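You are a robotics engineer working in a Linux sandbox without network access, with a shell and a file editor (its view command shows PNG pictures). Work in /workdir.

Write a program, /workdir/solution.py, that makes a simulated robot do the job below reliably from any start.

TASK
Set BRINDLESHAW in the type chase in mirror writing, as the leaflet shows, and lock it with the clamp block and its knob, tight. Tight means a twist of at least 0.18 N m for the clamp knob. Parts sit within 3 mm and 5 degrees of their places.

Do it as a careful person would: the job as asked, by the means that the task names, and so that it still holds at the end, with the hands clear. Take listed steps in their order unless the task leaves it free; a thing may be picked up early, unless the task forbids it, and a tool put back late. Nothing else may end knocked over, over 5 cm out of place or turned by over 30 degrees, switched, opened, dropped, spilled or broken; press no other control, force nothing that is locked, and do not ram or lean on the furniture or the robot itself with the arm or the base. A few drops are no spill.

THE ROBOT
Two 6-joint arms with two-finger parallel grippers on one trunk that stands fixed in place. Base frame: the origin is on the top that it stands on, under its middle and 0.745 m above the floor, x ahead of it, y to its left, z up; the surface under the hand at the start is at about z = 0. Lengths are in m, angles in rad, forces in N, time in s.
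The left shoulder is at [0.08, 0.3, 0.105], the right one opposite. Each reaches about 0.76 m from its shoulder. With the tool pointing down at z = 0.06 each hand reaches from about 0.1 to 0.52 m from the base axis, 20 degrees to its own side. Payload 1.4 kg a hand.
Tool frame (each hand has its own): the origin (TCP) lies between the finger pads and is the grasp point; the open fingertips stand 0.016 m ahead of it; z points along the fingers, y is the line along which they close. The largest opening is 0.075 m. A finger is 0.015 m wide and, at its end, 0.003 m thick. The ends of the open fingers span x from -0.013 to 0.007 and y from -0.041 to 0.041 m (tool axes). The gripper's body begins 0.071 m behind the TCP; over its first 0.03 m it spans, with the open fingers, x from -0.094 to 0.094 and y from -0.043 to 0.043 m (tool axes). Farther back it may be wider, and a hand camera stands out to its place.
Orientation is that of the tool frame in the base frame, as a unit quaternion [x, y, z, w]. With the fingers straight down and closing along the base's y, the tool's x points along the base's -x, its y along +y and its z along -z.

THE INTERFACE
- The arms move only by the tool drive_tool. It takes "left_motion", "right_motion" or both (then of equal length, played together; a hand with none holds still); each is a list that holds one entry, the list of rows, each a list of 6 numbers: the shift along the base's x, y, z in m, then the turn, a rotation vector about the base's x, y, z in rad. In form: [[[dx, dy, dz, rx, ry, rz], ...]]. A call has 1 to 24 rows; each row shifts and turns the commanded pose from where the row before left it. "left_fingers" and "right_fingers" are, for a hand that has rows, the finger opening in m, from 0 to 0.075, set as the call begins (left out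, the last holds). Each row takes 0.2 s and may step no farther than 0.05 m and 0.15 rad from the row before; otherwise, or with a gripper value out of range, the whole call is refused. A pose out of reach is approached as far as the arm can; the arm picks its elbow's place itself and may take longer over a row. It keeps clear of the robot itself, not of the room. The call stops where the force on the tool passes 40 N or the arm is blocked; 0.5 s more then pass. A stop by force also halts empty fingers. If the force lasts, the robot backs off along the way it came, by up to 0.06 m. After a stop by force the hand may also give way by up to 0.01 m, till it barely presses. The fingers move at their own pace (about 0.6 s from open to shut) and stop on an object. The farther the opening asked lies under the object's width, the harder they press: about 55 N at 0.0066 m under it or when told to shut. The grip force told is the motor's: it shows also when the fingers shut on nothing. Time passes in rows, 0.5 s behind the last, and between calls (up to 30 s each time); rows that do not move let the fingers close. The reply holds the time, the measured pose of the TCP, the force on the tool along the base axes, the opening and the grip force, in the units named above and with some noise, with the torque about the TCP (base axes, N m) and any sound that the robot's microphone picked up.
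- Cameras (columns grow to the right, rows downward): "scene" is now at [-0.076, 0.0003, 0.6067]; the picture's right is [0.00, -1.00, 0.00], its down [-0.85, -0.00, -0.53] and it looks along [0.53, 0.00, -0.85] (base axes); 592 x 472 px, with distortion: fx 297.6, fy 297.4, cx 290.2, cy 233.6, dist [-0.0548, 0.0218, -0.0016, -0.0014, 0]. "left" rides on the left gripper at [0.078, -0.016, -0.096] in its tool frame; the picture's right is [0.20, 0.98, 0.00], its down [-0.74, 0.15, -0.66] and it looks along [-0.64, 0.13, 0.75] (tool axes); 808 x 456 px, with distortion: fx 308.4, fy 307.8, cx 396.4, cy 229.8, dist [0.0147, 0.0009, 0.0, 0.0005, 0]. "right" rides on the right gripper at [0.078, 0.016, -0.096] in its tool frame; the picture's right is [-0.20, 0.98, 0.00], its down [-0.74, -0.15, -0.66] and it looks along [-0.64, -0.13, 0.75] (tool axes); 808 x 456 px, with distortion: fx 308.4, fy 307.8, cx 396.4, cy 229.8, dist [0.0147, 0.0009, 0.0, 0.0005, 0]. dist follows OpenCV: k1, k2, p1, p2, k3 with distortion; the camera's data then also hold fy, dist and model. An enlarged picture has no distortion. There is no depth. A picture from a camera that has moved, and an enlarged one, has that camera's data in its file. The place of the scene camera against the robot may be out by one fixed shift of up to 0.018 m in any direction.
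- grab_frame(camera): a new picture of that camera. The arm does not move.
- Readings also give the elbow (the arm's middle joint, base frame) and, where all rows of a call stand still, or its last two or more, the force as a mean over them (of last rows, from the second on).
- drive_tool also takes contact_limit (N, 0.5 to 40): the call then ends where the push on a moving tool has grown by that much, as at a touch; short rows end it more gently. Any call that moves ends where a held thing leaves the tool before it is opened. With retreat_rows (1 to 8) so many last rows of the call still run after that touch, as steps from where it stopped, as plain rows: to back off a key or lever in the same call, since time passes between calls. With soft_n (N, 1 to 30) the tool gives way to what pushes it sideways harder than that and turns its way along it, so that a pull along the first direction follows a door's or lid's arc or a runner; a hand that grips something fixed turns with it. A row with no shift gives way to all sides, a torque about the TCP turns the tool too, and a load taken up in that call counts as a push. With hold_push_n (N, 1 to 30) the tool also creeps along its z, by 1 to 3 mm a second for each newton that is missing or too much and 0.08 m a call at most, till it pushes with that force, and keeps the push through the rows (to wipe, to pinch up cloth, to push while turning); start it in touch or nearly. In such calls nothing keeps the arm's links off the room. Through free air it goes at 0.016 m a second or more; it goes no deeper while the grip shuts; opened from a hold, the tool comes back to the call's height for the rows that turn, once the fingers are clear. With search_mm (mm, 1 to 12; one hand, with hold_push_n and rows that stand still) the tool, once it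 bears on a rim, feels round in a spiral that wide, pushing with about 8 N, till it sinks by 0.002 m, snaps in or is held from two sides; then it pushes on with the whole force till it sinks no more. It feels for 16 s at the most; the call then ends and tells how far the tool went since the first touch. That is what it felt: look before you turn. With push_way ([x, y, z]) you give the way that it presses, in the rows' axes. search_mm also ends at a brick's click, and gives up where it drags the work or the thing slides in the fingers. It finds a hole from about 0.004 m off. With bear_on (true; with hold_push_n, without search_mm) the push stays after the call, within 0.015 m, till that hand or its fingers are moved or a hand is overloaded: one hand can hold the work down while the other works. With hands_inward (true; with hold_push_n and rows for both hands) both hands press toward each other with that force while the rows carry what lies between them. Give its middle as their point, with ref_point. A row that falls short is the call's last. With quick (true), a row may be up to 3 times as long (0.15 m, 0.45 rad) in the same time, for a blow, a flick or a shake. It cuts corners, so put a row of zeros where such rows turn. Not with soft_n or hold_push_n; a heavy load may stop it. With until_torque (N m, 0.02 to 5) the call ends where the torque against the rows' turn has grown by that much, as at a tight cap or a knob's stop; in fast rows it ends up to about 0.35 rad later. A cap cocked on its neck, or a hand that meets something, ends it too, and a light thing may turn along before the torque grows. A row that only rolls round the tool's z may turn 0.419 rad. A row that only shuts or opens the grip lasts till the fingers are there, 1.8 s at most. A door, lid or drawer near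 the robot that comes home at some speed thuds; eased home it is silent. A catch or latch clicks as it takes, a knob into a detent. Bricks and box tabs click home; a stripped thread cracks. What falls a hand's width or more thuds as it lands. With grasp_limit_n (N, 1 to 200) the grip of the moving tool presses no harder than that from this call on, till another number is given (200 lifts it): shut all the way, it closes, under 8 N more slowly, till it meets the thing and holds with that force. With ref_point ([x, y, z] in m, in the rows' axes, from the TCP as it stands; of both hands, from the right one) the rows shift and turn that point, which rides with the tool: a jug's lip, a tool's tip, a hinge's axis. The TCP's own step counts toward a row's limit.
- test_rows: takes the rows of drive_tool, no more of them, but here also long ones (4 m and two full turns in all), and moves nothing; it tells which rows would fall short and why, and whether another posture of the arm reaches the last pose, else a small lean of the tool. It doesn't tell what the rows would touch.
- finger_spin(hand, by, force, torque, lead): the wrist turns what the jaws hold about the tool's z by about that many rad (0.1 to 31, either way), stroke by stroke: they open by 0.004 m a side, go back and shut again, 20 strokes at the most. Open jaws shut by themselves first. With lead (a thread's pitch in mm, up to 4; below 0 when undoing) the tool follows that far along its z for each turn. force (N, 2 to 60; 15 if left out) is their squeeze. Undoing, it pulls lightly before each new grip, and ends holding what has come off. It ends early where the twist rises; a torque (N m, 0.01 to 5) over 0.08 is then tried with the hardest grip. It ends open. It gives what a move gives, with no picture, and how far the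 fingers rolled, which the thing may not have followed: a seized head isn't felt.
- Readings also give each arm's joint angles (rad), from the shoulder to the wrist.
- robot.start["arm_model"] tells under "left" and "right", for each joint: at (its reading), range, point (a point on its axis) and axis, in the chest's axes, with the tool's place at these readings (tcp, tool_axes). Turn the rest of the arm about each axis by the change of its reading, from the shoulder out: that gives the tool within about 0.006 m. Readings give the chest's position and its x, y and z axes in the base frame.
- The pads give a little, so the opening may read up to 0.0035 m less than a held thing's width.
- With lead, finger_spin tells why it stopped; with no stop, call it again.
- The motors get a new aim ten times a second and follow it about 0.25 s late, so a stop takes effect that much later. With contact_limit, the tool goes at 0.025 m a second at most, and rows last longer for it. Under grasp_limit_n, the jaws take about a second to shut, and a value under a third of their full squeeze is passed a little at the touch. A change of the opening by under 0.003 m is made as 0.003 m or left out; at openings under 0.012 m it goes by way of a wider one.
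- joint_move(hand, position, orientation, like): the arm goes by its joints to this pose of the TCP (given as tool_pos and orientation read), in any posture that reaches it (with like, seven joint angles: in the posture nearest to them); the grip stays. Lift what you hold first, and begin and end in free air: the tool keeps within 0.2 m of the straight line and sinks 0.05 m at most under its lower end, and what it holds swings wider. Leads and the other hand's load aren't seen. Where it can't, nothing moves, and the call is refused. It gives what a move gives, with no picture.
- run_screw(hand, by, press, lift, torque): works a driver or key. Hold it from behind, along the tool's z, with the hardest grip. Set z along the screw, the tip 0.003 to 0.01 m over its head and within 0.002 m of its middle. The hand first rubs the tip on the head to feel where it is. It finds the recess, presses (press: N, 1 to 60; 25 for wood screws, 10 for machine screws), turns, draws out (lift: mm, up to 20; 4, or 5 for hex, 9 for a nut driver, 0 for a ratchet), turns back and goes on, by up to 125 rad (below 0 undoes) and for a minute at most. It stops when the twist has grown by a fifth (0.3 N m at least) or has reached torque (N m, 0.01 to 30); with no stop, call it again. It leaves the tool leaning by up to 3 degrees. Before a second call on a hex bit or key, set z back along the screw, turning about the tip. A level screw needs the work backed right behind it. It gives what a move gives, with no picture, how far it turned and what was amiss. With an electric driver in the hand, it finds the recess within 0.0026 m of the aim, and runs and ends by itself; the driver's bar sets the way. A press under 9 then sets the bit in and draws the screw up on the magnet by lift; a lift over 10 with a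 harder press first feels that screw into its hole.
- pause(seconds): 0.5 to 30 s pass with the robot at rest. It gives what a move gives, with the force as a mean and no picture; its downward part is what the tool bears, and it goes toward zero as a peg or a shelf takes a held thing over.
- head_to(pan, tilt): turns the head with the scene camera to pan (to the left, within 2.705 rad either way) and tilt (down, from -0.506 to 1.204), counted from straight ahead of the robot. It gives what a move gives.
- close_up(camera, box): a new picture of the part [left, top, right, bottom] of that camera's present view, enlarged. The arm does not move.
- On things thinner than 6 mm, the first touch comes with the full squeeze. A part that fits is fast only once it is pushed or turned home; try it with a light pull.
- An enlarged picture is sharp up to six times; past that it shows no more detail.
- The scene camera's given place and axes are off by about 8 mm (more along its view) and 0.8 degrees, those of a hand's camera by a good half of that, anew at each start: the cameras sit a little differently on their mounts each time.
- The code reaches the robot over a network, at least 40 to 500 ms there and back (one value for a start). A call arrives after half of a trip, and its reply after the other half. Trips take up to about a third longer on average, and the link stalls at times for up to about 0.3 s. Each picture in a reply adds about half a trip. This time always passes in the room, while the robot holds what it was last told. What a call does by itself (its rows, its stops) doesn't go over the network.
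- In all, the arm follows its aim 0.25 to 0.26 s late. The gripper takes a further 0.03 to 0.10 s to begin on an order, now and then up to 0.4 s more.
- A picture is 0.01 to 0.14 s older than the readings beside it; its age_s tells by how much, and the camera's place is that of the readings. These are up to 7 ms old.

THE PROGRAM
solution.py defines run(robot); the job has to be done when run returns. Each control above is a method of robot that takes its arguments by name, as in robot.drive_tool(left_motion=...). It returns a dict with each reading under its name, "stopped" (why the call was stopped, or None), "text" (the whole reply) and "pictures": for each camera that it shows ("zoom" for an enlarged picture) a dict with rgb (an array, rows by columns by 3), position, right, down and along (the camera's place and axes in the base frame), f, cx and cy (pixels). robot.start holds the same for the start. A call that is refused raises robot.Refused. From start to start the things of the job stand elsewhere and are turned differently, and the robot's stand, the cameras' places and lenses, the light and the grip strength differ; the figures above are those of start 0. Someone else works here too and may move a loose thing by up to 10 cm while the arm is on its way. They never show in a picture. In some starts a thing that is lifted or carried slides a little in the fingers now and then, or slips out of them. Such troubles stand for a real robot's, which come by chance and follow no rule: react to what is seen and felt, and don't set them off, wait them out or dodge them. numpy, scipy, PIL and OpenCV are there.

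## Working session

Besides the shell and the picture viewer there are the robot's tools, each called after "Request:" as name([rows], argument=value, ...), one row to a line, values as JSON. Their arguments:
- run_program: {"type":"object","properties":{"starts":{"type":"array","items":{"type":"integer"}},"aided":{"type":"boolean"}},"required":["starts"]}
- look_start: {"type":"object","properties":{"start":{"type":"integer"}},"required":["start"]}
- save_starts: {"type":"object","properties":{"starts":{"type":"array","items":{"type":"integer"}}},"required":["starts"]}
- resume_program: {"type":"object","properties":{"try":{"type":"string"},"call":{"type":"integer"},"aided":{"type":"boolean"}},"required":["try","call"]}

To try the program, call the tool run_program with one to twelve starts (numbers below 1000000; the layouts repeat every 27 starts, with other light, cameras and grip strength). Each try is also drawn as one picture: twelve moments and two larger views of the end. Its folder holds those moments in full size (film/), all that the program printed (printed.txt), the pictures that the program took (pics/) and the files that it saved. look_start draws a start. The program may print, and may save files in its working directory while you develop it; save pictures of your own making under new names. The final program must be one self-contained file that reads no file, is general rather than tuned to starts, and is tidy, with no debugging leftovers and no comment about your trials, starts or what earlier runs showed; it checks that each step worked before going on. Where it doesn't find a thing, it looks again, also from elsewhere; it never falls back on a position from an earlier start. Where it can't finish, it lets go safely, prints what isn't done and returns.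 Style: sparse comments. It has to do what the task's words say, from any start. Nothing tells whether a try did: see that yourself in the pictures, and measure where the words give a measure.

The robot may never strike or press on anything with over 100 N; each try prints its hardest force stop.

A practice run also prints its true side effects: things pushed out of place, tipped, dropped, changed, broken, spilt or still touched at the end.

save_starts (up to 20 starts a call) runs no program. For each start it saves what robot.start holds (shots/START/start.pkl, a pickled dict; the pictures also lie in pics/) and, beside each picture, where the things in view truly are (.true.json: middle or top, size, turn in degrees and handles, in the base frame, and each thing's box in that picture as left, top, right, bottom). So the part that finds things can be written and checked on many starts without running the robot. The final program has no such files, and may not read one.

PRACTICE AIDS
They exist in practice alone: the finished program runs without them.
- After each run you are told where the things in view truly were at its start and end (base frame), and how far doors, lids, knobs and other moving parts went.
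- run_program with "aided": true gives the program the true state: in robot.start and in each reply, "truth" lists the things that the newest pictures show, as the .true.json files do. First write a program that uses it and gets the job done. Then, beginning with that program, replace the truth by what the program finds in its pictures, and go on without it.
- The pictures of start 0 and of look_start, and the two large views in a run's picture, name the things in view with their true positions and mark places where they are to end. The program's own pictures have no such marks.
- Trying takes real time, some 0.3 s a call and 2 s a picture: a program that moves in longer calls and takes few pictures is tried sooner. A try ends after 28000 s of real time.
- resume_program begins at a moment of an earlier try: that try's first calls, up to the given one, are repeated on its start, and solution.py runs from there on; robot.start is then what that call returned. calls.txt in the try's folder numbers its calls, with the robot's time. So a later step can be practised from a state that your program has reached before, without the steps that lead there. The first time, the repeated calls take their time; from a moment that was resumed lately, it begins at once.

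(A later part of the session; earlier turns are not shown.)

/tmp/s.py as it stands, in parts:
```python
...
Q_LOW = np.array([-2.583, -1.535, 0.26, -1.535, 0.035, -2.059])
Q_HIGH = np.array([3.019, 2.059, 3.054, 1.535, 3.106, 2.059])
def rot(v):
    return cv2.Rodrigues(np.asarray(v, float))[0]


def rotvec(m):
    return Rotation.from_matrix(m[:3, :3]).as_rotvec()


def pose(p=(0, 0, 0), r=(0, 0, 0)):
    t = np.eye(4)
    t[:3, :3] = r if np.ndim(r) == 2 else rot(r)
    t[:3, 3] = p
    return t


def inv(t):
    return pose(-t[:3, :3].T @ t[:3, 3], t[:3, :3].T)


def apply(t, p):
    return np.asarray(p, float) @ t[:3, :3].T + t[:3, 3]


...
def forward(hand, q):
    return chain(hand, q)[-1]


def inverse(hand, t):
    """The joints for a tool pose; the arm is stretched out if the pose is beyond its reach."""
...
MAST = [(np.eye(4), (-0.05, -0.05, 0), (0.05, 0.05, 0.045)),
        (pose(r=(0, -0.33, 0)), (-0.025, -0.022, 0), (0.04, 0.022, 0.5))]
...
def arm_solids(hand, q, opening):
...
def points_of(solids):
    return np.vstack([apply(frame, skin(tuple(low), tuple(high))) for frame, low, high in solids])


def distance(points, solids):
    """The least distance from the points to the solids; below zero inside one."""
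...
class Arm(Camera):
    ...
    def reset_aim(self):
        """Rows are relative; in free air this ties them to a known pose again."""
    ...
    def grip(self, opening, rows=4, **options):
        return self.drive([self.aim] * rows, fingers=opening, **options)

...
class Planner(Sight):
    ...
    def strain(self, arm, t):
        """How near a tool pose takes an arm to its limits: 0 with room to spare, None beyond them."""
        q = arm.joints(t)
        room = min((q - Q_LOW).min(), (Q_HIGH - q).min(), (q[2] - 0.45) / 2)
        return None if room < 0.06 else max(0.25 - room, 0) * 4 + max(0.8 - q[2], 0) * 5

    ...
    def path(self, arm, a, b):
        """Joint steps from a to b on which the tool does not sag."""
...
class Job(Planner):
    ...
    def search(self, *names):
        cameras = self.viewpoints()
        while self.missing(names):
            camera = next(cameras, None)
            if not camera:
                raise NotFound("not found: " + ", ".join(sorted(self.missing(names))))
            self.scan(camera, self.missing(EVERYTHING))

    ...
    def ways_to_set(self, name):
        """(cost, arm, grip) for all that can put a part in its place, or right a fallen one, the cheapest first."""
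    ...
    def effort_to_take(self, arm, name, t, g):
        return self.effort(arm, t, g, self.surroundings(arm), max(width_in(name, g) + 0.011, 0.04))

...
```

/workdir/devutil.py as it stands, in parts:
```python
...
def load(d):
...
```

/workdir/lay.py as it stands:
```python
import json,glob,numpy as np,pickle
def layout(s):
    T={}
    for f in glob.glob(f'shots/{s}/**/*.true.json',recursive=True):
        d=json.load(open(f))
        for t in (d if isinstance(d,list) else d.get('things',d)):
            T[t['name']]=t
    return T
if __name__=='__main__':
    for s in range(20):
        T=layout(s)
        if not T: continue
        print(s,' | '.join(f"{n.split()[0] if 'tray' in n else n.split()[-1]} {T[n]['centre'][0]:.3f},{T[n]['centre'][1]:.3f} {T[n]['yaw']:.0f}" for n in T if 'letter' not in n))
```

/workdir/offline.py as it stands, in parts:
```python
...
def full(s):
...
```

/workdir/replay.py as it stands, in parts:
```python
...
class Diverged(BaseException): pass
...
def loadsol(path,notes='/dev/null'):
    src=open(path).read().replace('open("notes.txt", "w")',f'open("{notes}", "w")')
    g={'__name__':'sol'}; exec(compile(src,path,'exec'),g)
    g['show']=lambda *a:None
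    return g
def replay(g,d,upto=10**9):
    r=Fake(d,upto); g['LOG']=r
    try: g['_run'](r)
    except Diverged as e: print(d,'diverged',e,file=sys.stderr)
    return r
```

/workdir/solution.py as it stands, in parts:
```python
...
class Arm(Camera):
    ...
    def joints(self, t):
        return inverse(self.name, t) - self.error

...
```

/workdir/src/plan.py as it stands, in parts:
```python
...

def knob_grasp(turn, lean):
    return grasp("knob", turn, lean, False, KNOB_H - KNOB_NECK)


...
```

```bash
cd /workdir && cat src/solids.py && cat an58.py && cat src/devlog.py && cat offline.py
```

```text
# Solids are boxes (frame, low corner, high corner).
CARD_WIDTH, CARD_SLANT, CARD_FOOT, CARD_HEIGHT = 0.42, 0.297, 0.0965, 0.265
CARD_FACE = pose((0, -CARD_FOOT, 0), (-math.acos(CARD_HEIGHT / CARD_SLANT), 0, 0))
MAST = [(np.eye(4), (-0.05, -0.05, 0), (0.05, 0.05, 0.045)),
        (pose(r=(0, -0.33, 0)), (-0.025, -0.022, 0), (0.04, 0.022, 0.5))]
LINKS = ((0, (-0.045, -0.04, -0.105), (0.055, 0.04, 0.04)),
         (1, (-0.036, -0.04, 0), (0.036, 0.04, 0.17)),
         (1, (-0.04, -0.052, 0.17), (0.04, 0.052, 0.30)),
         (2, (-0.09, -0.045, -0.03), (0.0, 0.045, 0.10)),
         (2, (-0.092, -0.038, 0.10), (-0.028, 0.038, 0.275)),
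         (3, (-0.035, -0.04, 0), (0.065, 0.04, 0.10)),
         (6, (-0.078, -0.034, -0.15), (-0.01, 0.034, -0.08)),
         (6, (-0.094, -0.045, -0.101), (0.01, 0.045, -0.06)),
         (6, (0.01, -0.034, -0.122), (0.1, 0.034, -0.078)))


def card_solids(t):
    return [(t @ CARD_FACE, (-CARD_WIDTH / 2, 0, 0), (CARD_WIDTH / 2, 0.05, CARD_SLANT)),
            (t, (-CARD_WIDTH / 2, 0, 0), (CARD_WIDTH / 2, CARD_FOOT, 0.19))]


def arm_solids(hand, q, opening):
    frames = chain(hand, q)
    side = opening / 2
    return [(frames[k], low, high) for k, low, high in LINKS] + [
        (frames[6], (-0.062, -side - 0.034, -0.08), (0.007, side + 0.034, -0.035)),
        (frames[6], (-0.04, -side - 0.016, -0.035), (0.007, side + 0.016, -0.008)),
        (frames[6], (-0.018, -side - 0.007, -0.008), (0.007, side + 0.007, 0.016))]


def grown(solids, by):
    return [(frame, np.subtract(low, by), np.add(high, by)) for frame, low, high in solids]


def solids_of(name, t):
    if name == "card":
        return card_solids(t)
    if name == "chase":
        walls = [(t @ pose(r=(0, 0, a)), low, (CHASE_END, WALL_OUT, WALL_TOP)) for a in (0, math.pi)
                 for low in ((-CHASE_END, WALL_IN, 0), (CHANNEL_END, -WALL_OUT, 0))]
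        return [(t, (-CHASE_END, -CHASE_SIDE, 0), (CHASE_END, CHASE_SIDE, FLOOR)), *walls,
                (t, (STUD_X - STUD_R, -STUD_R, 0), (STUD_X + STUD_R, STUD_R, STUD_TOP))]
    x, y, z = size_of(name)
    if name in WIDTH:
        return [(t, (-x / 2, -y / 2, 0), (x / 2, y / 2, SHOULDER)),
                (t, (1.5 * MM - x / 2, 2.2 * MM - y / 2, SHOULDER), (x / 2 - 1.5 * MM, y / 2 - 2.2 * MM, z))]
    return [(t, (-x / 2, -y / 2, 0), (x / 2, y / 2, z))]


@lru_cache(None)
def skin(low, high):
    sides = [np.linspace(a, b, int((b - a) / 0.035) + 2) for a, b in zip(low, high)]
    p = np.stack(np.meshgrid(*sides), -1).reshape(-1, 3)
    return p[((p == low) | (p == high)).any(1)]


def points_of(solids):
    return np.vstack([apply(frame, skin(tuple(low), tuple(high))) for frame, low, high in solids])


def distance(points, solids):
    """The least distance from the points to the solids; below zero inside one."""
    least = 1.0
    for frame, low, high in solids:
        p = (points - frame[:3, 3]) @ frame[:3, :3]
        out = np.maximum(low - p, p - high)
        least = min(least, (np.linalg.norm(np.maximum(out, 0), axis=1) + np.minimum(out.max(1), 0)).min())
    return least
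import pickle,sys
d=sys.argv[1]; ns=set(map(int,sys.argv[2:]))
with open(d+'/log.pkl','rb') as f:
    while True:
        try: n,name,args,r=pickle.load(f)
        except Exception: break
        if n in ns and name!='note': print(n,name,{k:v for k,v in args.items() if 'motion' not in k},'\n',r['text'][:900],'\n')


import pickle as _pickle, time as _time
np.set_printoptions(precision=4, suppress=True, linewidth=170)


class _Logged:
    """Development only: records every call and reply."""
    def __init__(self, robot):
        self._r = robot
        self.start = robot.start
        self.Refused = robot.Refused
        self._f = open("log.pkl", "wb")
        self.n = 0
        self.truth = {}
        self._put("start", {}, robot.start)

    def _put(self, name, args, r):
        for t in r.get("truth") or []:
            self.truth[t["name"]] = t
        lite = {k: v for k, v in r.items() if k != "pictures"}
        lite["pictures"] = {c: {k: v for k, v in p.items() if k != "rgb"} for c, p in (r.get("pictures") or {}).items()}
        _pickle.dump((self.n, name, args, lite), self._f)
        self._f.flush()

    def note(self, tag, **kw):
        _pickle.dump((self.n, "note", dict(tag=tag, **kw), {}), self._f)
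        self._f.flush()

    def __getattr__(self, name):
        fn = getattr(self._r, name)
        def call(**kw):
            r = fn(**kw)
            self.n += 1
            self._put(name, kw, r)
            return r
        return call


_run = run


def run(robot):
    t0 = _time.time()
    lg = _Logged(robot)
    globals()["LOG"] = lg
    try:
        _run(lg)
    except Exception as e:
        import traceback
        traceback.print_exc(file=_notes)
        _notes.flush()
        print("CRASH", repr(e)[:200])
    finally:
        print("real seconds", round(_time.time() - t0), "cpu", round(_time.process_time()), "calls", lg.n, "troubles at", _troubles)


U = np.array([1e3, 1e3, 1e3, 57.3, 57.3, 57.3])
_notes = open("notes.txt", "w")


_troubles = []


def note(*a):
    if a[0] == "TROUBLE":
        _troubles.append(LOG.n)
    print(LOG.n, *[np.array2string(np.asarray(v), precision=1, floatmode="fixed") if isinstance(v, (np.ndarray, list)) else v for v in a], file=_notes, flush=True)


def show(tag, views, model, t):
    import sys
    if sys._getframe(2).f_code.co_name == "best_lie":
        return
    for k, v in enumerate(views):
        im = np.ascontiguousarray(v.rgb[:, :, ::-1].astype(np.uint8))
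        if v.hidden is not None:
            cv2.drawContours(im, cv2.findContours((v.hidden > 0.5).astype(np.uint8), cv2.RETR_LIST, cv2.CHAIN_APPROX_SIMPLE)[0], -1, (255, 0, 255), 1)
        e = model(apply(inv(t), v.eye[:3, 3]))
        for u in v.project(apply(t, e[:, :3])):
            if abs(u).max() < 3000:
                cv2.circle(im, tuple(np.round(u * 8).astype(int).tolist()), 10, (0, 255, 0), -1, cv2.LINE_AA, 3)
        cv2.imwrite(f"fit_{LOG.n:04d}_{tag}_{k}.jpg", im)


def _short(n):
    n = n.split()
    return n[1].upper() if n[0] == "letter" else n[0] if n[-1] == "tray" else {"leaflet": "card"}.get(n[-1], n[-1])


def true_pose(name):
    for n, t in LOG.truth.items():
        if _short(n) == name:
            return pose((*t["centre"][:2], t["foot_top_z"][0]), (0, 0, math.radians(t["yaw"])))


def check(camera, name, w):
    t = true_pose(part_of(name))
    if fallen(name):
        tr = [v for n, v in LOG.truth.items() if _short(n) == part_of(name)]
        note("   truth", name, apply(w[name], size_of(name) * (0, 0, 0.5)) * 1e3, rotvec(w[name]) * 57.3, tr and (tr[0]["centre"], tr[0].get("tilt"), tr[0]["yaw"], tr[0]["foot_top_z"]).__repr__())
    elif t is not None:
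        d = difference(t, w[name], np.zeros(3)) * U
        note("   truth", name, d[[0, 1, 2, 5]], "WRONG" if np.abs(d[:2]).max() > 45 or (abs(d[5]) > 10 and name != "knob") else "")


def state():
    return str([(t["yaw"], t["centre"]) for n, t in LOG.truth.items() if "knob" in n or "chase" in n])


def devend(job):
    if "chase" in job.world:
        job.head.turn(math.atan2(job.world["chase"][1, 3], job.world["chase"][0, 3]))
        job.look(job.head)


_read = Arm.read


def _reading(self, reply):
    _read(self, reply)
    self.force = np.array(reply[self.name + "_force"])


Arm.read = _reading
"""Planning without the simulator: ideal arms, true places."""
import pickle,sys,os,time,glob,json
import numpy as np
from lay import layout
np.set_printoptions(precision=3, suppress=True, linewidth=170)
for f in 'kin view track models solids find world sight plan job'.split():
    exec(compile(open(f'src/{f}.py').read(),f'src/{f}.py','exec'))
U=np.array([1e3]*3+[57.3]*3)
VERB=[False]
def note(*a):
    if VERB[0]: print('   ',*a)
def show(*a): pass
def check(*a): pass
GRID={'left':dict(E=(-75,27),T=(-25,27),H=(25,27),R=(75,27),A=(-50,-27),I=(0,-27),W=(50,-27)),'right':dict(S=(-75,27),D=(-25,27),L=(25,27),C=(75,27),N=(-25,-27),B=(25,-27))}
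def P(t): return pose((*t['centre'][:2],0),(0,0,math.radians(t['yaw'])))
def merged(s):
    T=layout(s)
    for d in glob.glob('runs/*_start*'):
        if int(d.split('start')[1])%27==s and os.path.exists(d+'/log.pkl'):
            first={}
            with open(d+'/log.pkl','rb') as f:
                while True:
                    try: n,name,args,r=pickle.load(f)
                    except Exception: break
                    if n>70: break
                    for t in r.get('truth') or []: first.setdefault(t['name'],t)
            for k,t in first.items(): T.setdefault(k,t)
    return T
def full(s):
    T=merged(s); out={}
    for n,k in (('type chase','chase'),('clamp block','block'),('clamp knob','knob'),('leaflet','card')):
        if n in T: out[k]=P(T[n])
    for side,g in GRID.items():
        tr=None
        for c,xy in g.items():
            n=f'letter {c.lower()} type'
            if n in T: tr=P(T[n])@pose((-xy[0]*MM,-xy[1]*MM,0))
        if tr is not None:
            for c,xy in g.items(): out[c]=tr@pose((xy[0]*MM,xy[1]*MM,0.004))
    return out
def layouts():
    if not os.path.exists('layouts.pkl'):
        pickle.dump({s:full(s) for s in range(27)},open('layouts.pkl','wb'))
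    return {s:W for s,W in pickle.load(open('layouts.pkl','rb')).items() if 'chase' in W}
class Fake:
    def __init__(s): s.start=pickle.load(open('shots/0/start.pkl','rb'))
def make(W,cls=None):
    j=(cls or Job)(Fake())
    for k,t in W.items(): j.world.put(k,t,standing(0.001,0.01))
    return j
```

```bash
cd /workdir && cat > an79.py <<'EOF'
from offline import *
import re
rows=[]
ok=[]
for d in sorted(glob.glob('runs/0[2-3]*_start*')):
    if not os.path.exists(d+'/log.pkl'): continue
    with open(d+'/log.pkl','rb') as f:
        while True:
            try: n,name,args,r=pickle.load(f)
            except Exception: break
            if name!='drive_tool': continue
            for h in ('left','right'):
                if h+'_motion' not in args: continue
                q=np.delete(r[h+'_joint angles'],2); op=round(r[h+'_gripper_width'],3)
                stop="robot's body" in r['text']
                if q[2]<2.1 and not stop: continue
                own=arm_solids(h,q,op)
                per=[distance(points_of([own[k]]),own[:1]) for k in range(6,12)]+[distance(points_of(own[6:]),own[1:3])]
                (rows if stop else ok).append((d[5:],n,h,q,op,per,forward(h,q)))
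for d,n,h,q,op,per,t in rows: print(d,n,h,q,op,np.round(np.array(per)*1e3).astype(int),t[:3,3])
print()
ok.sort(key=lambda x:min(x[5]))
seen=set()
for d,n,h,q,op,per,t in ok[:400]:
    key=(d,n//25)
    if key in seen: continue
    seen.add(key); print(d,n,h,q,op,np.round(np.array(per)*1e3).astype(int),t[:3,3])
    if len(seen)>28: break
pickle.dump((rows,ok),open('body.pkl','wb'))
EOF
python3 an79.py
```

```text
020_start14 211 right [ 0.88  -0.466  2.529  1.136  1.332  1.375] 0.045 [43 33 45 21 38 47 26] [ 0.076 -0.152  0.054]
020_start14 218 right [ 0.876 -0.463  2.529  1.133  1.335  1.377] 0.045 [43 33 46 21 38 47 27] [ 0.078 -0.152  0.053]
020_start14 225 right [ 0.878 -0.461  2.527  1.138  1.335  1.377] 0.045 [43 33 46 21 38 47 26] [ 0.077 -0.153  0.053]
020_start14 239 right [ 1.274 -0.501  2.517  1.054  1.183 -1.346] 0.045 [54 40 45 31 51 62 36] [ 0.081 -0.152  0.041]
020_start14 247 right [ 0.871 -0.464  2.531  1.131  1.33   1.37 ] 0.045 [43 33 45 21 38 47 26] [ 0.078 -0.152  0.053]
020_start14 259 right [ 1.272 -0.494  2.513  1.054  1.185 -1.333] 0.045 [55 41 45 31 52 62 36] [ 0.082 -0.152  0.041]
020_start14 267 right [ 0.873 -0.469  2.525  1.141  1.325  1.368] 0.045 [42 33 46 21 38 47 27] [ 0.077 -0.152  0.055]
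020_start14 278 right [ 1.433 -0.449  2.496  1.033  1.339 -1.187] 0.045 [60 43 43 34 54 64 37] [ 0.082 -0.152  0.038]
020_start6 722 right [-1.532 -0.391  2.513  0.948  1.595  0.96 ] 0.053 [66 47 38 37 55 65 40] [ 0.098 -0.45   0.03 ]
023_start2 712 left [ 1.34   0.759  1.112  0.745  1.138 -0.611] 0.045 [402 403 348 407 440 458 229] [ 0.138 -0.237  0.06 ]
024_start0 536 left [ 1.733 -0.136  2.218  1.204  1.78  -0.654] 0.02 [102  77  49  76  84  87  45] [0.094 0.133 0.075]
024_start0 539 left [ 1.737 -0.138  2.222  1.196  1.785 -0.675] 0.02 [102  77  51  77  85  89  49] [0.095 0.131 0.075]
024_start14 304 left [ 2.238  0.094  2.44   1.066  2.059 -0.737] 0.045 [69 44 51 29 47 57 41] [0.072 0.147 0.03 ]
024_start14 923 right [-1.381 -0.436  2.477  1.115  1.538  0.948] 0.052 [49 28 23 18 32 39 22] [ 0.124 -0.415  0.048]
024_start7 160 left [ 1.833 -0.271  2.529  1.047  2.183 -1.258] 0.045 [64 52 65 41 61 84 41] [0.151 0.138 0.069]
027_start59 510 left [ 0.208 -0.447  2.365  1.304  1.536 -0.962] 0.053 [44 20 20  7 19 25 10] [0.176 0.307 0.078]
027_start59 520 left [-0.29  -0.531  2.492  1.222  1.527  1.199] 0.053 [30 12 23 -3 13 21  7] [0.179 0.285 0.058]
029_start96 410 left [ 1.522  0.103  2.014  1.025  1.625 -1.819] 0.033 [191 177 214 179 202 216 170] [0.126 0.004 0.054]
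034_start3 461 right [ 1.351 -0.353  2.623  0.787  1.079  0.808] 0.052 [59 41 29 34 58 75 35] [-0.013 -0.138  0.034]
036_start110 700 left [ 1.342  0.763  1.157  0.691  1.143 -0.609] 0.045 [401 404 349 408 441 459 234] [ 0.138 -0.238  0.047]
036_start110 711 left [ 1.342  0.766  1.138  0.709  1.143 -0.609] 0.045 [402 405 349 409 441 460 232] [ 0.138 -0.238  0.05 ]
036_start110 718 left [ 1.391  0.613  1.342  0.513  1.323 -0.543] 0.055 [387 396 336 402 439 460 255] [ 0.139 -0.237  0.073]
036_start110 727 left [ 1.34   0.761  1.107  0.744  1.138 -0.614] 0.045 [403 404 350 408 441 460 229] [ 0.138 -0.238  0.06 ]
036_start110 734 left [ 1.393  0.613  1.351  0.504  1.328 -0.538] 0.055 [386 396 335 402 438 460 256] [ 0.138 -0.236  0.071]
036_start110 760 left [ 1.342  0.763  1.134  0.71   1.143 -0.607] 0.045 [403 405 350 409 442 461 232] [ 0.138 -0.239  0.053]
036_start110 762 left [ 1.344  0.763  1.134  0.716  1.143 -0.607] 0.055 [402 404 349 405 438 456 232] [ 0.137 -0.238  0.052]
036_start110 767 left [ 1.391  0.614  1.358  0.496  1.323 -0.539] 0.055 [386 396 336 401 438 459 257] [ 0.138 -0.236  0.069]
037_start140 485 left [ 0.365 -0.473  2.374  1.319  1.515 -1.141] 0.053 [41 18 27  4 18 24  8] [0.177 0.288 0.077]
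037_start140 493 left [-0.251 -0.478  2.473  1.194  1.529  0.958] 0.053 [37 15 15  3 16 23 10] [0.177 0.286 0.056]
037_start140 499 left [ 0.393 -0.583  2.428  1.363  1.56  -1.477] 0.053 [28 13 27 -4 11 18  7] [0.175 0.298 0.077]
037_start140 508 left [-0.295 -0.578  2.471  1.312  1.543  1.468] 0.053 [25 14 26 -3 12 20  5] [0.177 0.285 0.067]
037_start140 515 left [-0.038 -0.592  2.407  1.325  1.276 -1.415] 0.053 [34 17 25  3 20 29 11] [0.179 0.298 0.077]

037_start140 501 left [ 0.403 -0.588  2.356  1.436  1.562 -1.475] 0.063 [40 18 39 -9  6 13  2] [0.174 0.297 0.096]
027_start59 522 left [-0.295 -0.553  2.349  1.368  1.513  1.201] 0.063 [43 18 38 -6 11 19  3] [0.182 0.284 0.096]
037_start140 487 left [ 0.367 -0.489  2.3    1.401  1.52  -1.119] 0.063 [51 23 40 -2 12 18  9] [0.176 0.289 0.098]
037_start140 528 left [ 0.581 -0.182  2.522  1.093  1.775 -0.792] 0.053 [43 17 17  1  6 11 14] [0.174 0.302 0.026]
037_start154 159 right [ 0.087 -0.508  2.52   1.021  1.415 -0.794] 0.02 [51 29  3 34 52 61  7] [ 0.194 -0.294  0.04 ]
036_start127 139 right [ 0.087 -0.552  2.475  1.094  1.424 -0.787] 0.02 [49 27  3 30 49 59  4] [ 0.192 -0.295  0.057]
028_start73 139 right [ 0.087 -0.527  2.52   1.03   1.421 -0.791] 0.02 [49 27  3 32 51 60  7] [ 0.193 -0.295  0.043]
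024_start19 138 right [-0.208 -0.677  2.578  1.084  1.229 -1.089] 0.02 [27  9  4 14 37 49 15] [ 0.185 -0.307  0.044]
024_start19 161 right [ 0.093 -0.518  2.463  1.096  1.424 -0.794] 0.02 [52 30  4 33 51 60  4] [ 0.193 -0.294  0.056]
026_start34 572 left [ 0.41  -0.539  2.299  1.365  1.606 -1.176] 0.063 [56 29 49  5 21 30 15] [0.192 0.293 0.106]
027_start65 399 right [-0.826 -0.419  2.454  0.885  1.763  0.628] 0.045 [85 65  5 65 86 97  9] [ 0.175 -0.434  0.046]
028_start73 90 right [ 0.223 -0.37   2.337  1.321  1.667 -0.656] 0.075 [50 23 24  5 12 14  7] [ 0.171 -0.319  0.083]
036_start119 366 right [-0.829 -0.414  2.445  0.885  1.758  0.618] 0.044 [ 88  67   5  68  88 100   8] [ 0.177 -0.436  0.048]
026_start40 348 left [ 1.377 -0.141  2.246  1.145  1.562 -0.251] 0.026 [111  87   6  86  88  87   9] [0.099 0.149 0.059]
037_start154 105 right [ 0.223 -0.361  2.339  1.316  1.658 -0.665] 0.075 [51 24 23  6 13 15  7] [ 0.172 -0.317  0.081]
037_start154 177 right [ 0.106 -0.483  2.505  1.045  1.452 -0.787] 0.03 [52 30  6 30 47 55  9] [ 0.192 -0.297  0.042]
024_start19 257 right [ 0.368 -0.075  2.306  1.119  1.634 -0.503] 0.03 [97 71  6 66 69 68  7] [ 0.205 -0.278  0.04 ]
028_start73 172 right [ 0.372 -0.126  2.354  1.115  1.672 -0.501] 0.02 [85 59  8 57 60 60  6] [ 0.197 -0.287  0.04 ]
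028_start73 175 right [ 0.372 -0.126  2.354  1.115  1.672 -0.501] 0.02 [85 59  8 57 60 60  6] [ 0.197 -0.287  0.04 ]
027_start65 409 right [-0.813 -0.445  2.344  1.019  1.773  0.644] 0.02 [ 92  69   6  72  93 104  11] [ 0.176 -0.434  0.077]
026_start40 350 left [ 1.374 -0.141  2.243  1.147  1.56  -0.248] 0.043 [111  87   6  85  86  86  10] [0.099 0.149 0.06 ]
024_start19 94 right [ 0.202 -0.375  2.327  1.326  1.662 -0.672] 0.075 [52 24 26  6 14 16  8] [ 0.173 -0.32   0.085]
024_start19 249 right [ 0.37  -0.105  2.316  1.105  1.623 -0.515] 0.02 [96 70  6 69 73 73  7] [ 0.207 -0.276  0.041]
036_start127 153 right [ 0.08  -0.527  2.524  1.04   1.435 -0.808] 0.03 [47 25  6 26 44 54  9] [ 0.19  -0.299  0.042]
026_start27 345 left [ 0.487 -0.405  2.407  1.089  1.567  0.656] 0.043 [69 46  7 42 56 63 13] [0.172 0.21  0.058]
036_start127 82 right [ 0.25  -0.3    2.421  1.183  1.67  -0.616] 0.02 [54 29  7 28 34 35  7] [ 0.175 -0.314  0.052]
036_start127 177 right [ 0.356 -0.154  2.363  1.093  1.648 -0.517] 0.02 [85 60  8 59 64 64  7] [ 0.2   -0.285  0.039]
036_start131 223 right [-0.916 -0.183  2.473  1.096  1.421  0.609] 0.045 [56 29  7 19 23 22  8] [ 0.163 -0.352  0.029]
026_start27 387 left [ 0.48  -0.398  2.407  1.084  1.571  0.651] 0.043 [70 48  7 44 57 63 13] [0.173 0.211 0.057]
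```

```bash
cd /workdir && cat replay.py && cat an72.py && ls runs/037_start140 | head -20
```

```text
"""Replays a logged run through a solution file. usage: from replay import *; g=loadsol(path); replay(g,dir)"""
import os,sys,pickle,glob,numpy as np
from PIL import Image
class Diverged(BaseException): pass
class Fake:
    class Refused(Exception): pass
    def __init__(s,d,upto=10**9):
        s.d=d; s.calls=[]; s.upto=upto
        import devutil
        s.calls=[c for c in devutil.load(d) if c[1]!='note']
        s.k=0; s.truth={}; s.n=0; s.start=s.full(s.calls[0])
    def full(s,c):
        n,name,a,r=c; r=dict(r)
        for t in r.get('truth') or []: s.truth[t['name']]=t
        pics={}
        for cam,p in r['pictures'].items():
            pics[cam]=dict(p,rgb=p['rgb'])
        r['pictures']=pics
        return r
    def __getattr__(s,name):
        def call(**kw):
            s.k+=1
            if s.k>=len(s.calls) or s.k>s.upto: raise Diverged('end')
            c=s.calls[s.k]
            if c[1]!=name: raise Diverged(f'{s.k}: {name} vs {c[1]}')
            s.n=c[0]
            return s.full(c)
        return call
def loadsol(path,notes='/dev/null'):
    src=open(path).read().replace('open("notes.txt", "w")',f'open("{notes}", "w")')
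    g={'__name__':'sol'}; exec(compile(src,path,'exec'),g)
    g['show']=lambda *a:None
    return g
def replay(g,d,upto=10**9):
    r=Fake(d,upto); g['LOG']=r
    try: g['_run'](r)
    except Diverged as e: print(d,'diverged',e,file=sys.stderr)
    return r
"""Planning only: follows every part of every layout through its relays."""
exec(open('offline.py').read())
L=layouts()
for s in map(int,sys.argv[1:]):
    if s not in L: continue
    j=make(L[s]); out=[]; t0=time.time()
    for name in PARTS:
        if name not in j.world: continue
        n=0
        while n<6:
            try: arm,g=j.choose(name)
            except Trouble as e: out.append(name+'!'); break
            arm.holds,arm.in_hand=name,inv(g); j.world.forget(name)
            ok=j.can_set(arm); arm.holds=None
            if ok: break
            r=j.relay_for(arm,*put_down(name,g))
            if not r: out.append(name+'?'); break
            j.world.put(name,r[1],standing(0.001,0.01)); n+=1
        j.row[name]=place_of(name)
        out.append(name[0]+'+'*n)
    print(s,' '.join(out),round(time.time()-t0),flush=True)
calls.txt
film
film.png
fit_0005_card_0.jpg
fit_0006_chase_0.jpg
fit_0006_chase_1.jpg
fit_0007_block_0.jpg
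fit_0007_block_1.jpg
fit_0008_knob_0.jpg
fit_0008_knob_1.jpg
fit_0009_B_0.jpg
fit_0009_C_0.jpg
fit_0009_D_0.jpg
fit_0009_I_0.jpg
fit_0009_L_0.jpg
fit_0009_N_0.jpg
fit_0009_S_0.jpg
fit_0009_T_0.jpg
fit_0010_I_0.jpg
fit_0010_R_0.jpg
```

```bash
cd /workdir && cp solution.py sol_dev037.py && cat > an80.py <<'EOF'
from replay import *
np.set_printoptions(precision=3,suppress=True,linewidth=170)
g=loadsol('sol_dev037.py')
Job=g['Job']; old=Job.reach
def reach(self,arm,name,gr):
    if name=='knob':
        t=self.world[name]
        out=[]
        for tool in (t@gr,g['carried'](t)@gr):
            q=arm.joints(tool)
            for qq in (q+arm.error,q):
                own=g['arm_solids'](arm.name,qq,0.045)
                out.append(round(1e3*g['distance'](g['points_of'](own[6:]),own[:3])))
        print(g['LOG'].n,out,arm.error*57.3,q,t[:3,3])
    return old(self,arm,name,gr)
Job.reach=reach
replay(g,'runs/037_start140',560)
EOF
time python3 an80.py
```

```text
484 [16, -1, 16, 0] [-0.944  -0.0498 -0.7302 -3.7219  1.216   0.2503] [ 0.3477 -0.4969  2.404   1.3136  1.5497 -1.0546] [ 0.189   0.2961 -0.    ]
488 [18, 2, 18, 3] [-1.0048 -0.0156 -0.7666 -3.5024  0.985   0.2498] [-0.2394 -0.4834  2.3974  1.3027  1.554   0.9753] [ 0.189   0.2961 -0.    ]
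496 [12, -3, 12, -2] [-1.0316 -0.0085 -0.8004 -3.2607  0.8959  0.2015] [ 0.3959 -0.5897  2.4474  1.3578  1.5556 -1.5102] [ 0.1894  0.2961 -0.0001]
502 [11, -2, 11, -1] [-1.0195  0.0049 -0.8009 -3.3417  0.8933  0.2247] [-0.2944 -0.5822  2.4437  1.3542  1.5574  1.4645] [ 0.1894  0.2961 -0.0001]
511 [13, -1, 14, 0] [-1.0486  0.0029 -0.8184 -3.3328  0.943   0.2227] [-0.0287 -0.5948  2.4223  1.3383  1.2607 -1.4013] [ 0.1894  0.296  -0.0001]
518 [17, 2, 17, 3] [-1.0296  0.0066 -0.8118 -3.3392  0.9156  0.2268] [ 0.5652 -0.2861  2.366   1.3476  1.7708 -0.7917] [ 0.1894  0.296  -0.0001]
556 [60, 48, 62, 50] [-1.0983 -0.2044 -0.653  -3.4483  0.7708  0.3416] [ 0.4565 -0.0179  1.975   1.2596  1.5573  0.2569] [0.2561 0.1957 0.0387]runs/037_start140 diverged end

real	0m36.106s
user	0m51.265s
sys	0m0.484s
```

```bash
cd /workdir && cat > an81.py <<'EOF'
from replay import *
import math
np.set_printoptions(precision=2,suppress=True,linewidth=170)
g=loadsol('sol_dev037.py')
Job=g['Job']; old=Job.reach
def reach(self,arm,name,gr):
    if name=='knob':
        t=self.world[name]
        for lean in (0,-0.3,0.3,-0.5,0.5):
          for k in range(12):
            gr=g['knob_grasp'](k*math.pi/6,lean)
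            out=[]
            if None in [self.strain(arm,tool) for tool in (t@gr,g['carried'](t)@gr)]: continue
            for tool in (t@gr,g['carried'](t)@gr):
                q=arm.joints(tool)
                for qq in (q+arm.error,q):
                    own=g['arm_solids'](arm.name,qq,0.045)
                    out.append(round(1e3*g['distance'](g['points_of'](own[6:]),own[:3])))
            print(lean,k,out,q,self.effort_to_take(arm,name,t,gr))
        print([(round(c,2),a.name) for c,a,_ in self.ways_to_set('knob')][::6])
        pickle.dump({k:v for k,v in self.world.value.items()},open('w140.pkl','wb'))
        raise Diverged()
    return old(self,arm,name,gr)
Job.reach=reach
replay(g,'runs/037_start140',560)
EOF
time python3 an81.py
```

```text
0 2 [11, -6, 11, -5] [ 0.395  -0.5976  2.4497  1.3686  1.5496 -1.5308] 1.2573330790989443
0 3 [16, -1, 16, 0] [ 0.3477 -0.4969  2.404   1.3136  1.5497 -1.0546] 0.6901290179619579
0 4 [-1, -2, 9, 2] [ 0.2483 -0.4213  2.3637  1.2782  1.5497 -0.6303] None
0 5 [-31, -36, -14, -23] [ 0.1238 -0.3801  2.3395  1.2613  1.5498 -0.2312] None
0 6 [-30, -31, -14, -22] [-0.0089 -0.3771  2.3376  1.26    1.5498  0.1597] None
0 7 [-5, -7, 8, 2] [-0.1357 -0.4123  2.3585  1.2744  1.5499  0.5565] None
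0 8 [18, 1, 18, 2] [-0.2405 -0.4828  2.3968  1.3065  1.5499  0.9752] 0.6092925209743222
0 9 [10, -3, 10, -2] [-0.2987 -0.5805  2.4424  1.3586  1.55    1.4407] 1.3400004069482183
0 10 [-12, -26, -9, -25] [-0.269  -0.6871  2.4829  1.4247  1.5499  1.9939] None
-0.3 2 [4, -7, 4, -7] [-0.0295 -0.5174  2.3883  1.464   1.2719 -1.9713] 2.492983776090006
-0.3 3 [13, -2, 14, -1] [-0.0346 -0.5947  2.4211  1.3516  1.2528 -1.4305] 0.9503470553127258
-0.3 4 [-2, -10, 3, -4] [-0.0171 -0.6689  2.4545  1.2431  1.3179 -0.8733] None
-0.3 5 [-36, -36, -29, -35] [ 0.0203 -0.7156  2.4763  1.1753  1.4538 -0.3211] None
-0.3 6 [-35, -32, -29, -35] [ 0.0664 -0.7193  2.4781  1.1699  1.6199  0.2246] None
-0.3 7 [-5, -15, -4, -4] [ 0.1061 -0.6788  2.4591  1.2287  1.764   0.7754] None
-0.3 8 [11, -3, 13, -3] [ 0.1272 -0.6074  2.4267  1.3329  1.8421  1.3329] 1.1263386137082585
-0.3 9 [6, -6, 6, -6] [ 0.1256 -0.529   2.3931  1.4473  1.8361  1.8781] 2.1771964468002336
0.3 1 [-23, -29, -21, -25] [ 0.7955 -0.7824  2.5891  1.3896  1.8485 -1.6576] None
0.3 2 [5, -11, 5, -11] [ 0.7329 -0.5041  2.4878  1.3519  1.8272 -1.1768] 1.983660831936679
0.3 3 [16, 0, 16, 1] [ 0.5725 -0.2978  2.3721  1.3532  1.7685 -0.807 ] 0.8636305228315753
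0.3 4 [2, -1, 7, 4] [ 0.378  -0.1618  2.2741  1.374   1.6908 -0.4817] None
0.3 5 [-8, -18, -1, -9] [ 0.1699 -0.0921  2.2167  1.3915  1.6029 -0.1771] None
0.3 6 [-7, -17, 0, -8] [-0.0422 -0.087   2.2122  1.393   1.5113  0.1206] None
0.3 7 [-3, -6, 0, -1] [-0.2515 -0.1464  2.2617  1.3775  1.4224  0.4233] None
0.3 8 [20, 4, 20, 5] [-0.449  -0.2715  2.3544  1.3558  1.3426  0.744 ] 0.7751912938009209
0.3 9 [3, -6, 9, -5] [-0.6173 -0.4662  2.4692  1.3496  1.28    1.1041] 2.199719723066779
0.3 10 [-17, -30, -17, -23] [-0.7046 -0.7336  2.5753  1.3811  1.2501  1.558 ] None
-0.5 3 [10, -3, 10, -3] [-0.3081 -0.5551  2.4235  1.4256  1.0549 -1.7289] 1.6679194384913931
-0.5 4 [-4, -18, -1, -9] [-0.2797 -0.7664  2.5051  1.2641  1.0962 -1.1079] None
-0.5 5 [-40, -39, -33, -33] [-0.1095 -0.9365  2.5631  1.1389  1.3353 -0.4148] None
-0.5 6 [-36, -33, -36, -31] [ 0.1628 -0.9516  2.5679  1.1281  1.7083  0.2927] None
-0.5 7 [-10, -19, -7, -14] [ 0.3568 -0.7995  2.5169  1.2393  1.9794  0.991 ] None
-0.5 8 [10, -7, 10, -6] [ 0.4049 -0.5874  2.4369  1.4008  2.0488  1.6282] 1.5358420303711942
0.5 1 [-26, -28, -26, -27] [ 1.0705 -0.7167  2.6566  1.3868  2.0389 -1.3524] None
0.5 2 [0, -8, 0, -7] [ 0.8904 -0.3717  2.5123  1.3538  1.9733 -0.9763] None
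0.5 3 [16, 2, 15, 2] [ 0.6671 -0.1369  2.355   1.3889  1.8752 -0.6709] None
0.5 4 [1, -3, 2, 1] [ 0.4302  0.0125  2.2258  1.4407  1.7571 -0.3998] None
0.5 7 [-5, -5, -2, -5] [-0.2979  0.0294  2.2095  1.448   1.3627  0.3498] None
0.5 8 [21, 7, 20, 8] [-0.5359 -0.1078  2.3315  1.3972  1.2421  0.617 ] 0.934589211645194
0.5 9 [2, -5, 5, -5] [-0.7624 -0.3276  2.4865  1.3562  1.1402  0.9154] 2.3935681375984212
0.5 10 [-19, -28, -19, -25] [-0.9542 -0.6529  2.6365  1.3749  1.068   1.2748] None
0.5 11 [-38, -37, -31, -37] [-0.9481 -1.1147  2.7257  1.4636  1.0701  1.8741] None
[(0.19, 'left'), (0.29, 'left'), (np.float64(0.79), 'left'), (np.float64(0.89), 'left'), (np.float64(0.97), 'left'), (np.float64(1.07), 'left')]runs/037_start140 diverged 

real	0m31.500s
user	0m46.014s
sys	0m0.475s
```

```bash
cd /workdir && cat > src/e15.py <<'EOF'


def run(robot):
    import pickle, re
    job = Job(robot)
    arm = job.arms[0] if job.arms[0].name == "left" else job.arms[1]
    rng = np.random.default_rng(1)
    out = []
    arm.reset_aim()
    for opening in (0.053, 0.025, 0.075):
        arm.grip(opening, 6)
        for k in range(260):
            heading = rng.uniform(-1.7, 1.2)
            r = rot((0, 0, heading)) @ rot((rng.uniform(-0.35, 0.35) * (k % 2), rng.uniform(-0.6, 0.3) * (k % 3 > 0), 0)) @ rot((0, 0, rng.uniform(-1.6, 1.6))) @ rot((0, math.pi, 0))
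            z = rng.uniform(0.01, 0.1)
            ts = [pose((0.06 + d * math.cos(heading), 0.3 + d * math.sin(heading), z), r) for d in [0.25] + list(np.linspace(0.19, 0.08, 23))]
            rows, before = [], arm.commanded
            for t in ts:
                rows.append(np.r_[t[:3, 3] - before[:3, 3], rotvec(t[:3, :3] @ before[:3, :3].T)].tolist())
                before = t
            try:
                reply = robot.test_rows(left_motion=[rows])
            except robot.Refused as e:
                print(e)
                continue
            out.append((opening, ts, reply["text"]))
            if k < 3:
                print(reply["text"][:700])
    pickle.dump(out, open("bound.pkl", "wb"))
EOF
./build.sh plan.py job.py e15.py
```

```text
(no output)
```

Request:
run_program(starts=[0], aided=true)

```text
start 0: the program ran to its end; ended at 348 s after 784 calls; force stops 0; side effects: none; picture: runs/038_start0/film.png
truly, at the start (base frame, m): type chase middle [0.193, 0.12, 0.02], turned -75.0 degrees; letter b type middle [0.209, -0.255, 0.016], turned -101.0 degrees; letter r type middle [0.389, 0.195, 0.016], turned -91.0 degrees; letter i type middle [0.336, 0.271, 0.016], turned -91.0 degrees; letter n type middle [0.219, -0.206, 0.016], turned -101.0 degrees; letter d type middle [0.272, -0.217, 0.016], turned -101.0 degrees; letter l type middle [0.262, -0.266, 0.016], turned -101.0 degrees; letter e type middle [0.391, 0.345, 0.016], turned -91.0 degrees; letter s type middle [0.282, -0.168, 0.016], turned -101.0 degrees; letter h type middle [0.39, 0.245, 0.016], turned -91.0 degrees; letter a type middle [0.337, 0.321, 0.016], turned -91.0 degrees; letter w type middle [0.336, 0.221, 0.016], turned -91.0 degrees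; clamp block middle [0.419, -0.031, 0.011], turned 20.0 degrees; clamp knob middle [0.241, -0.074, 0.009], turned 82.0 degrees; letter t type middle [0.391, 0.295, 0.016], turned -91.0 degrees; left type tray middle [0.363, 0.27, 0.006], turned -91.0 degrees
truly, at the end (base frame, m): type chase middle [0.193, 0.12, 0.02], turned -75.0 degrees; letter b type middle [0.209, -0.255, 0.016], turned -101.0 degrees; letter r type middle [0.389, 0.195, 0.016], turned -91.0 degrees; letter i type middle [0.336, 0.271, 0.016], turned -91.0 degrees; letter n type middle [0.219, -0.206, 0.016], turned -101.0 degrees; letter d type middle [0.272, -0.217, 0.016], turned -101.0 degrees; letter l type middle [0.262, -0.266, 0.016], turned -101.0 degrees; letter e type middle [0.391, 0.345, 0.016], turned -91.0 degrees; letter s type middle [0.282, -0.168, 0.016], turned -101.0 degrees; letter h type middle [0.39, 0.245, 0.016], turned -91.0 degrees; letter a type middle [0.337, 0.321, 0.016], turned -91.0 degrees; letter w type middle [0.336, 0.221, 0.016], turned -91.0 degrees; clamp block middle [0.419, -0.031, 0.011], turned 20.0 degrees; clamp knob middle [0.241, -0.074, 0.009], turned 82.0 degrees; letter t type middle [0.391, 0.295, 0.016], turned -91.0 degrees; left type tray middle [0.363, 0.27, 0.006], turned -91.0 degrees
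left hand would fall short: row 17, 18, 19, 20, 21, 22, 23, 24 (row 17: the arm would meet the robot's body; short by 0.006 m and 0.0 rad; no clear posture reaches the last pose from here)
left hand would fall short: row 9, 10, 11, 12, 13, 14, 15, 16, 17, 18, 19, 20, 21, 22, 23, 24 (row 9: the arm would meet the robot's body; short by 0.005 m and 0.0 rad; no clear posture reaches the last pose from here; it does with the tool turned by [0.436, 0.227, 0.157] rad about the base axes)
left hand would fall short: row 16, 17, 18, 19, 20, 21, 22, 23, 24 (row 16: the arm would meet the robot's body; short by 0.006 m and 0.0 rad; no clear posture reaches the last pose from here)
left hand would fall short: row 18, 19, 20, 21, 22, 23, 24 (row 18: the arm would meet the robot's body; short by 0.005 m and 0.0 rad; no clear posture reaches the last pose from here; it does with the tool turned by [0.192, -0.175, 0.0] rad about the base axes)
left hand would fall short: row 18, 19, 20, 21, 22, 23, 24 (row 18: the arm would meet the robot's body; short by 0.008 m and 0.0 rad; no clear posture reaches the last pose from here)
left hand would fall short: row 19, 20, 21, 22, 23, 24 (row 19: the arm would meet the robot's body; short by 0.007 m and 0.0 rad; no clear posture reaches the last pose from here)
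left hand would fall short: row 21, 22, 23, 24 (row 21: the arm would meet the robot's body; short by 0.006 m and 0.0 rad; no clear posture reaches the last pose from here; it does with the tool turned by [0.209, 0.157, 0.0] rad about the base axes)
left hand would fall short: row 3, 4, 5, 6, 7, 8, 9, 10, 11, 12, 13, 14, 15, 16, 17, 18, 19, 20, 21, 22, 23, 24 (row 3: the arm would meet the robot's body; short by 0.004 m and 0.0 rad; no clear posture reaches the last pose from here)
left hand would fall short: row 13, 14, 15, 16, 17, 18, 19, 20, 21, 22, 23, 24 (row 13: the arm would meet the robot's body; short by 0.006 m and 0.0 rad; no clear posture reaches the last pose from here)
real seconds 195 cpu 3 calls 784 troubles at []
```

```bash
cd /workdir && cat > an82.py <<'EOF'
from offline import *
import re
B=pickle.load(open('runs/038_start0/bound.pkl','rb'))
S=[]
for op,ts,text in B:
    m=re.search(r"\(row (\d+): ([^;]*);",text)
    if not m or 'body' not in m.group(2): continue
    k=int(m.group(1))-1
    if k<2: continue
    t=ts[k].copy(); t[:3,3]=(ts[k][:3,3]+ts[k-1][:3,3])/2
    q=inverse('left',t)
    if (q<Q_LOW).any() or (q>Q_HIGH).any(): continue
    S.append((op,t,q))
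print(len(B),len(S))
pickle.dump(S,open('bound.pkl','wb'))
rows=[]
for op,t,q in S:
    own=arm_solids('left',q,op)
    per=np.array([[distance(points_of([own[k]]),own[j:j+1]) for k in range(3,12)] for j in range(3)])
    per[:,:3][1:]=1; per[0,:2]=1
    j,k=np.unravel_index(per.argmin(),per.shape)
    rows.append((op,j,k+3,per.min()*1e3,math.hypot(t[0,3]-0.06,t[1,3]-0.3),t[2,3],q[0],q[5]))
R=np.array(rows)
for op in (0.025,0.053,0.075):
    for j in range(3):
        for k in range(3,12):
            s=R[(R[:,0]==op)&(R[:,1]==j)&(R[:,2]==k)]
            if len(s): print(op,j,k,len(s),np.percentile(s[:,3],[0,10,50,90,100]).round(0))
EOF
python3 an82.py
```

```text
780 683
0.025 0 5 4 [-21. -19. -11.   0.   4.]
0.025 0 7 39 [-14. -11.  -6.   1.  37.]
0.025 0 8 85 [-38. -21.  -8.   3.  22.]
0.025 0 9 38 [-19. -16.  -7.   8.  22.]
0.025 1 8 62 [-36. -30. -17.  -5.   2.]
0.053 0 5 2 [-11. -10.  -7.  -3.  -2.]
0.053 0 8 83 [-34. -26.  -7.   4.  28.]
0.053 0 9 89 [-18. -12.  -4.  19.  36.]
0.053 0 10 2 [-4. -4. -1.  2.  2.]
0.053 1 8 59 [-33. -25. -17.  -6.   7.]
0.075 0 5 3 [-9. -5.  9. 20. 22.]
0.075 0 8 69 [-35. -22.  -6.   4.  20.]
0.075 0 9 90 [-23. -12.  -3.   8.  37.]
0.075 0 11 1 [-4. -4. -4. -4. -4.]
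0.075 1 8 56 [-36. -29. -15.  -5.   2.]
0.075 1 9 1 [-12. -12. -12. -12. -12.]
```

```bash
cd /workdir && cat > an83.py <<'EOF'
from offline import *
import cv2
S=pickle.load(open('bound.pkl','rb'))
# draw: for every boundary sample the hand's nearest model point, in the fixed base frame and in the turning frame
im=np.full((900,1500,3),255,np.uint8)
def px(o,p): return (int(o[0]+p[0]*2500),int(o[1]-p[1]*2500))
out=[]
for op,t,q in S:
    own=arm_solids('left',q,op)
    P=np.vstack([apply(f,np.stack(np.meshgrid(*[np.linspace(a,b,6) for a,b in zip(l,h)]),-1).reshape(-1,3)) for f,l,h in own[5:]])
    d=np.array([distance(p[None],own[:3]) for p in P[::1]]) if 0 else None
    best=None
    for f,l,h in own[:3]:
        p=(P-f[:3,3])@f[:3,:3]; o=np.maximum(l-p,p-h); dd=np.linalg.norm(np.maximum(o,0),axis=1)+np.minimum(o.max(1),0)
        if best is None or dd.min()<best[0]: best=(dd.min(),P[dd.argmin()],dd.argmin()//216+5)
    out.append((op,q,t,*best,distance(P,MAST)))
    col={7:(0,160,0),8:(0,0,255),9:(255,0,0)}.get(best[2],(0,0,0))
    p=best[1]-(0.06,0.3,0); pl=apply(inv(own[0][0]),best[1])+(0,0,0.105)
    cv2.circle(im,px((300,300),p),2,col,-1); cv2.circle(im,px((750,300),pl),2,col,-1); cv2.circle(im,px((1150,800),pl[[0,2]]),2,col,-1)
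for o in ((300,300),(750,300)): cv2.drawMarker(im,o,(0,0,0)); cv2.rectangle(im,px(o,(-0.045,-0.04)),px(o,(0.055,0.04)),(150,150,150))
cv2.rectangle(im,px((1150,800),(-0.045,0)),px((1150,800),(0.055,0.145)),(150,150,150))
cv2.imwrite('v/a.png',im)
out.sort(key=lambda o:-o[3])
for op,q,t,d,p,k,m in out[:25]: print(op,q,round(d*1e3),k,p-(0.06,0.3,0),t[:3,3]-(0.06,0.3,0),round(m*1e3))
EOF
python3 an83.py
```

```text
0.025 [ 1.225 -0.372  2.574  0.94   1.571  1.095] 37 7 [ 0.005 -0.096  0.116] [ 0.01  -0.142  0.015] 63
0.075 [ 1.209 -0.136  2.317  1.161  1.61   0.913] 37 9 [ 0.041 -0.083  0.092] [ 0.025 -0.145  0.044] 40
0.053 [ 1.466 -0.235  2.329  1.227  1.818  1.23 ] 36 9 [ 0.014 -0.09   0.1  ] [ 0.015 -0.142  0.052] 51
0.075 [ 1.348 -0.353  2.441  1.043  1.634  0.997] 30 9 [ 0.02  -0.083  0.123] [ 0.007 -0.152  0.041] 40
0.053 [-1.337 -0.339  2.526  0.955  1.571  0.871] 26 8 [0.076 0.055 0.143] [0.065 0.127 0.021] 301
0.053 [ 1.329 -0.196  2.373  1.243  1.503 -1.358] 25 9 [ 0.047 -0.071  0.093] [ 0.062 -0.117  0.043] 59
0.053 [ 1.055 -0.415  2.461  1.096  1.571  0.937] 25 9 [ 0.035 -0.072  0.128] [ 0.035 -0.133  0.048] 75
0.075 [-1.469 -0.575  2.652  0.794  1.524  1.137] 24 9 [0.028 0.077 0.084] [0.064 0.16  0.026] 331
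0.025 [ 1.06  -0.418  2.443  1.223  1.554  1.233] 22 9 [ 0.007 -0.084  0.096] [ 0.02  -0.126  0.056] 92
0.053 [ 1.184 -0.198  2.498  1.049  1.517 -1.276] 22 9 [ 0.051 -0.062  0.058] [ 0.079 -0.106  0.011] 67
0.053 [-1.251 -0.353  2.545  0.983  1.572  0.912] 22 9 [0.027 0.072 0.056] [0.073 0.111 0.02 ] 289
0.075 [ 1.351 -0.4    2.421  1.12   1.571 -0.941] 21 9 [ 0.016 -0.074  0.135] [ 0.065 -0.127  0.055] 85
0.025 [ 0.664 -0.216  2.437  1.185  1.382  0.82 ] 20 9 [ 0.041 -0.07   0.085] [ 0.044 -0.114  0.047] 116
0.053 [ 1.201 -0.333  2.54   1.029  1.906  1.304] 20 9 [ 0.038 -0.066  0.056] [ 0.061 -0.118  0.014] 78
0.075 [ 0.967 -0.649  2.727  0.673  1.44   1.046] 20 5 [ 0.049 -0.057  0.15 ] [ 0.049 -0.176  0.024] 60
0.025 [ 1.509 -0.445  2.443  1.133  1.401 -0.981] 20 8 [ 0.059 -0.064  0.122] [ 0.016 -0.132  0.052] 66
0.053 [ 1.585 -0.521  2.406  1.176  1.594 -0.897] 20 8 [ 0.05  -0.071  0.148] [ 0.036 -0.133  0.074] 77
0.075 [-1.385 -0.264  2.391  1.184  1.614  1.292] 19 9 [0.037 0.069 0.092] [0.06  0.129 0.045] 326
0.053 [ 1.331 -0.542  2.448  1.184  1.647  1.38 ] 19 9 [-0.013 -0.08   0.141] [ 0.003 -0.142  0.064] 71
0.025 [ 1.212 -0.309  2.407  1.177  1.268 -1.029] 19 8 [ 0.068 -0.053  0.117] [ 0.032 -0.123  0.046] 79
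0.053 [-0.818 -0.454  2.604  0.946  1.585 -1.17 ] 19 9 [0.032 0.071 0.095] [0.061 0.129 0.018] 318
0.025 [ 1.312 -0.354  2.533  0.962  1.571  0.817] 19 8 [-0.037 -0.077  0.144] [ 0.003 -0.137  0.022] 60
0.053 [ 1.745 -0.414  2.454  1.152  1.681 -1.157] 18 9 [ 0.024 -0.079  0.092] [ 0.035 -0.138  0.056] 54
0.025 [-1.606 -0.25   2.585  0.971  1.331  0.819] 17 9 [0.034 0.074 0.048] [0.067 0.108 0.015] 311
0.053 [-1.245 -0.469  2.525  1.069  1.732  1.162] 17 9 [0.031 0.066 0.115] [0.055 0.121 0.034] 306
```

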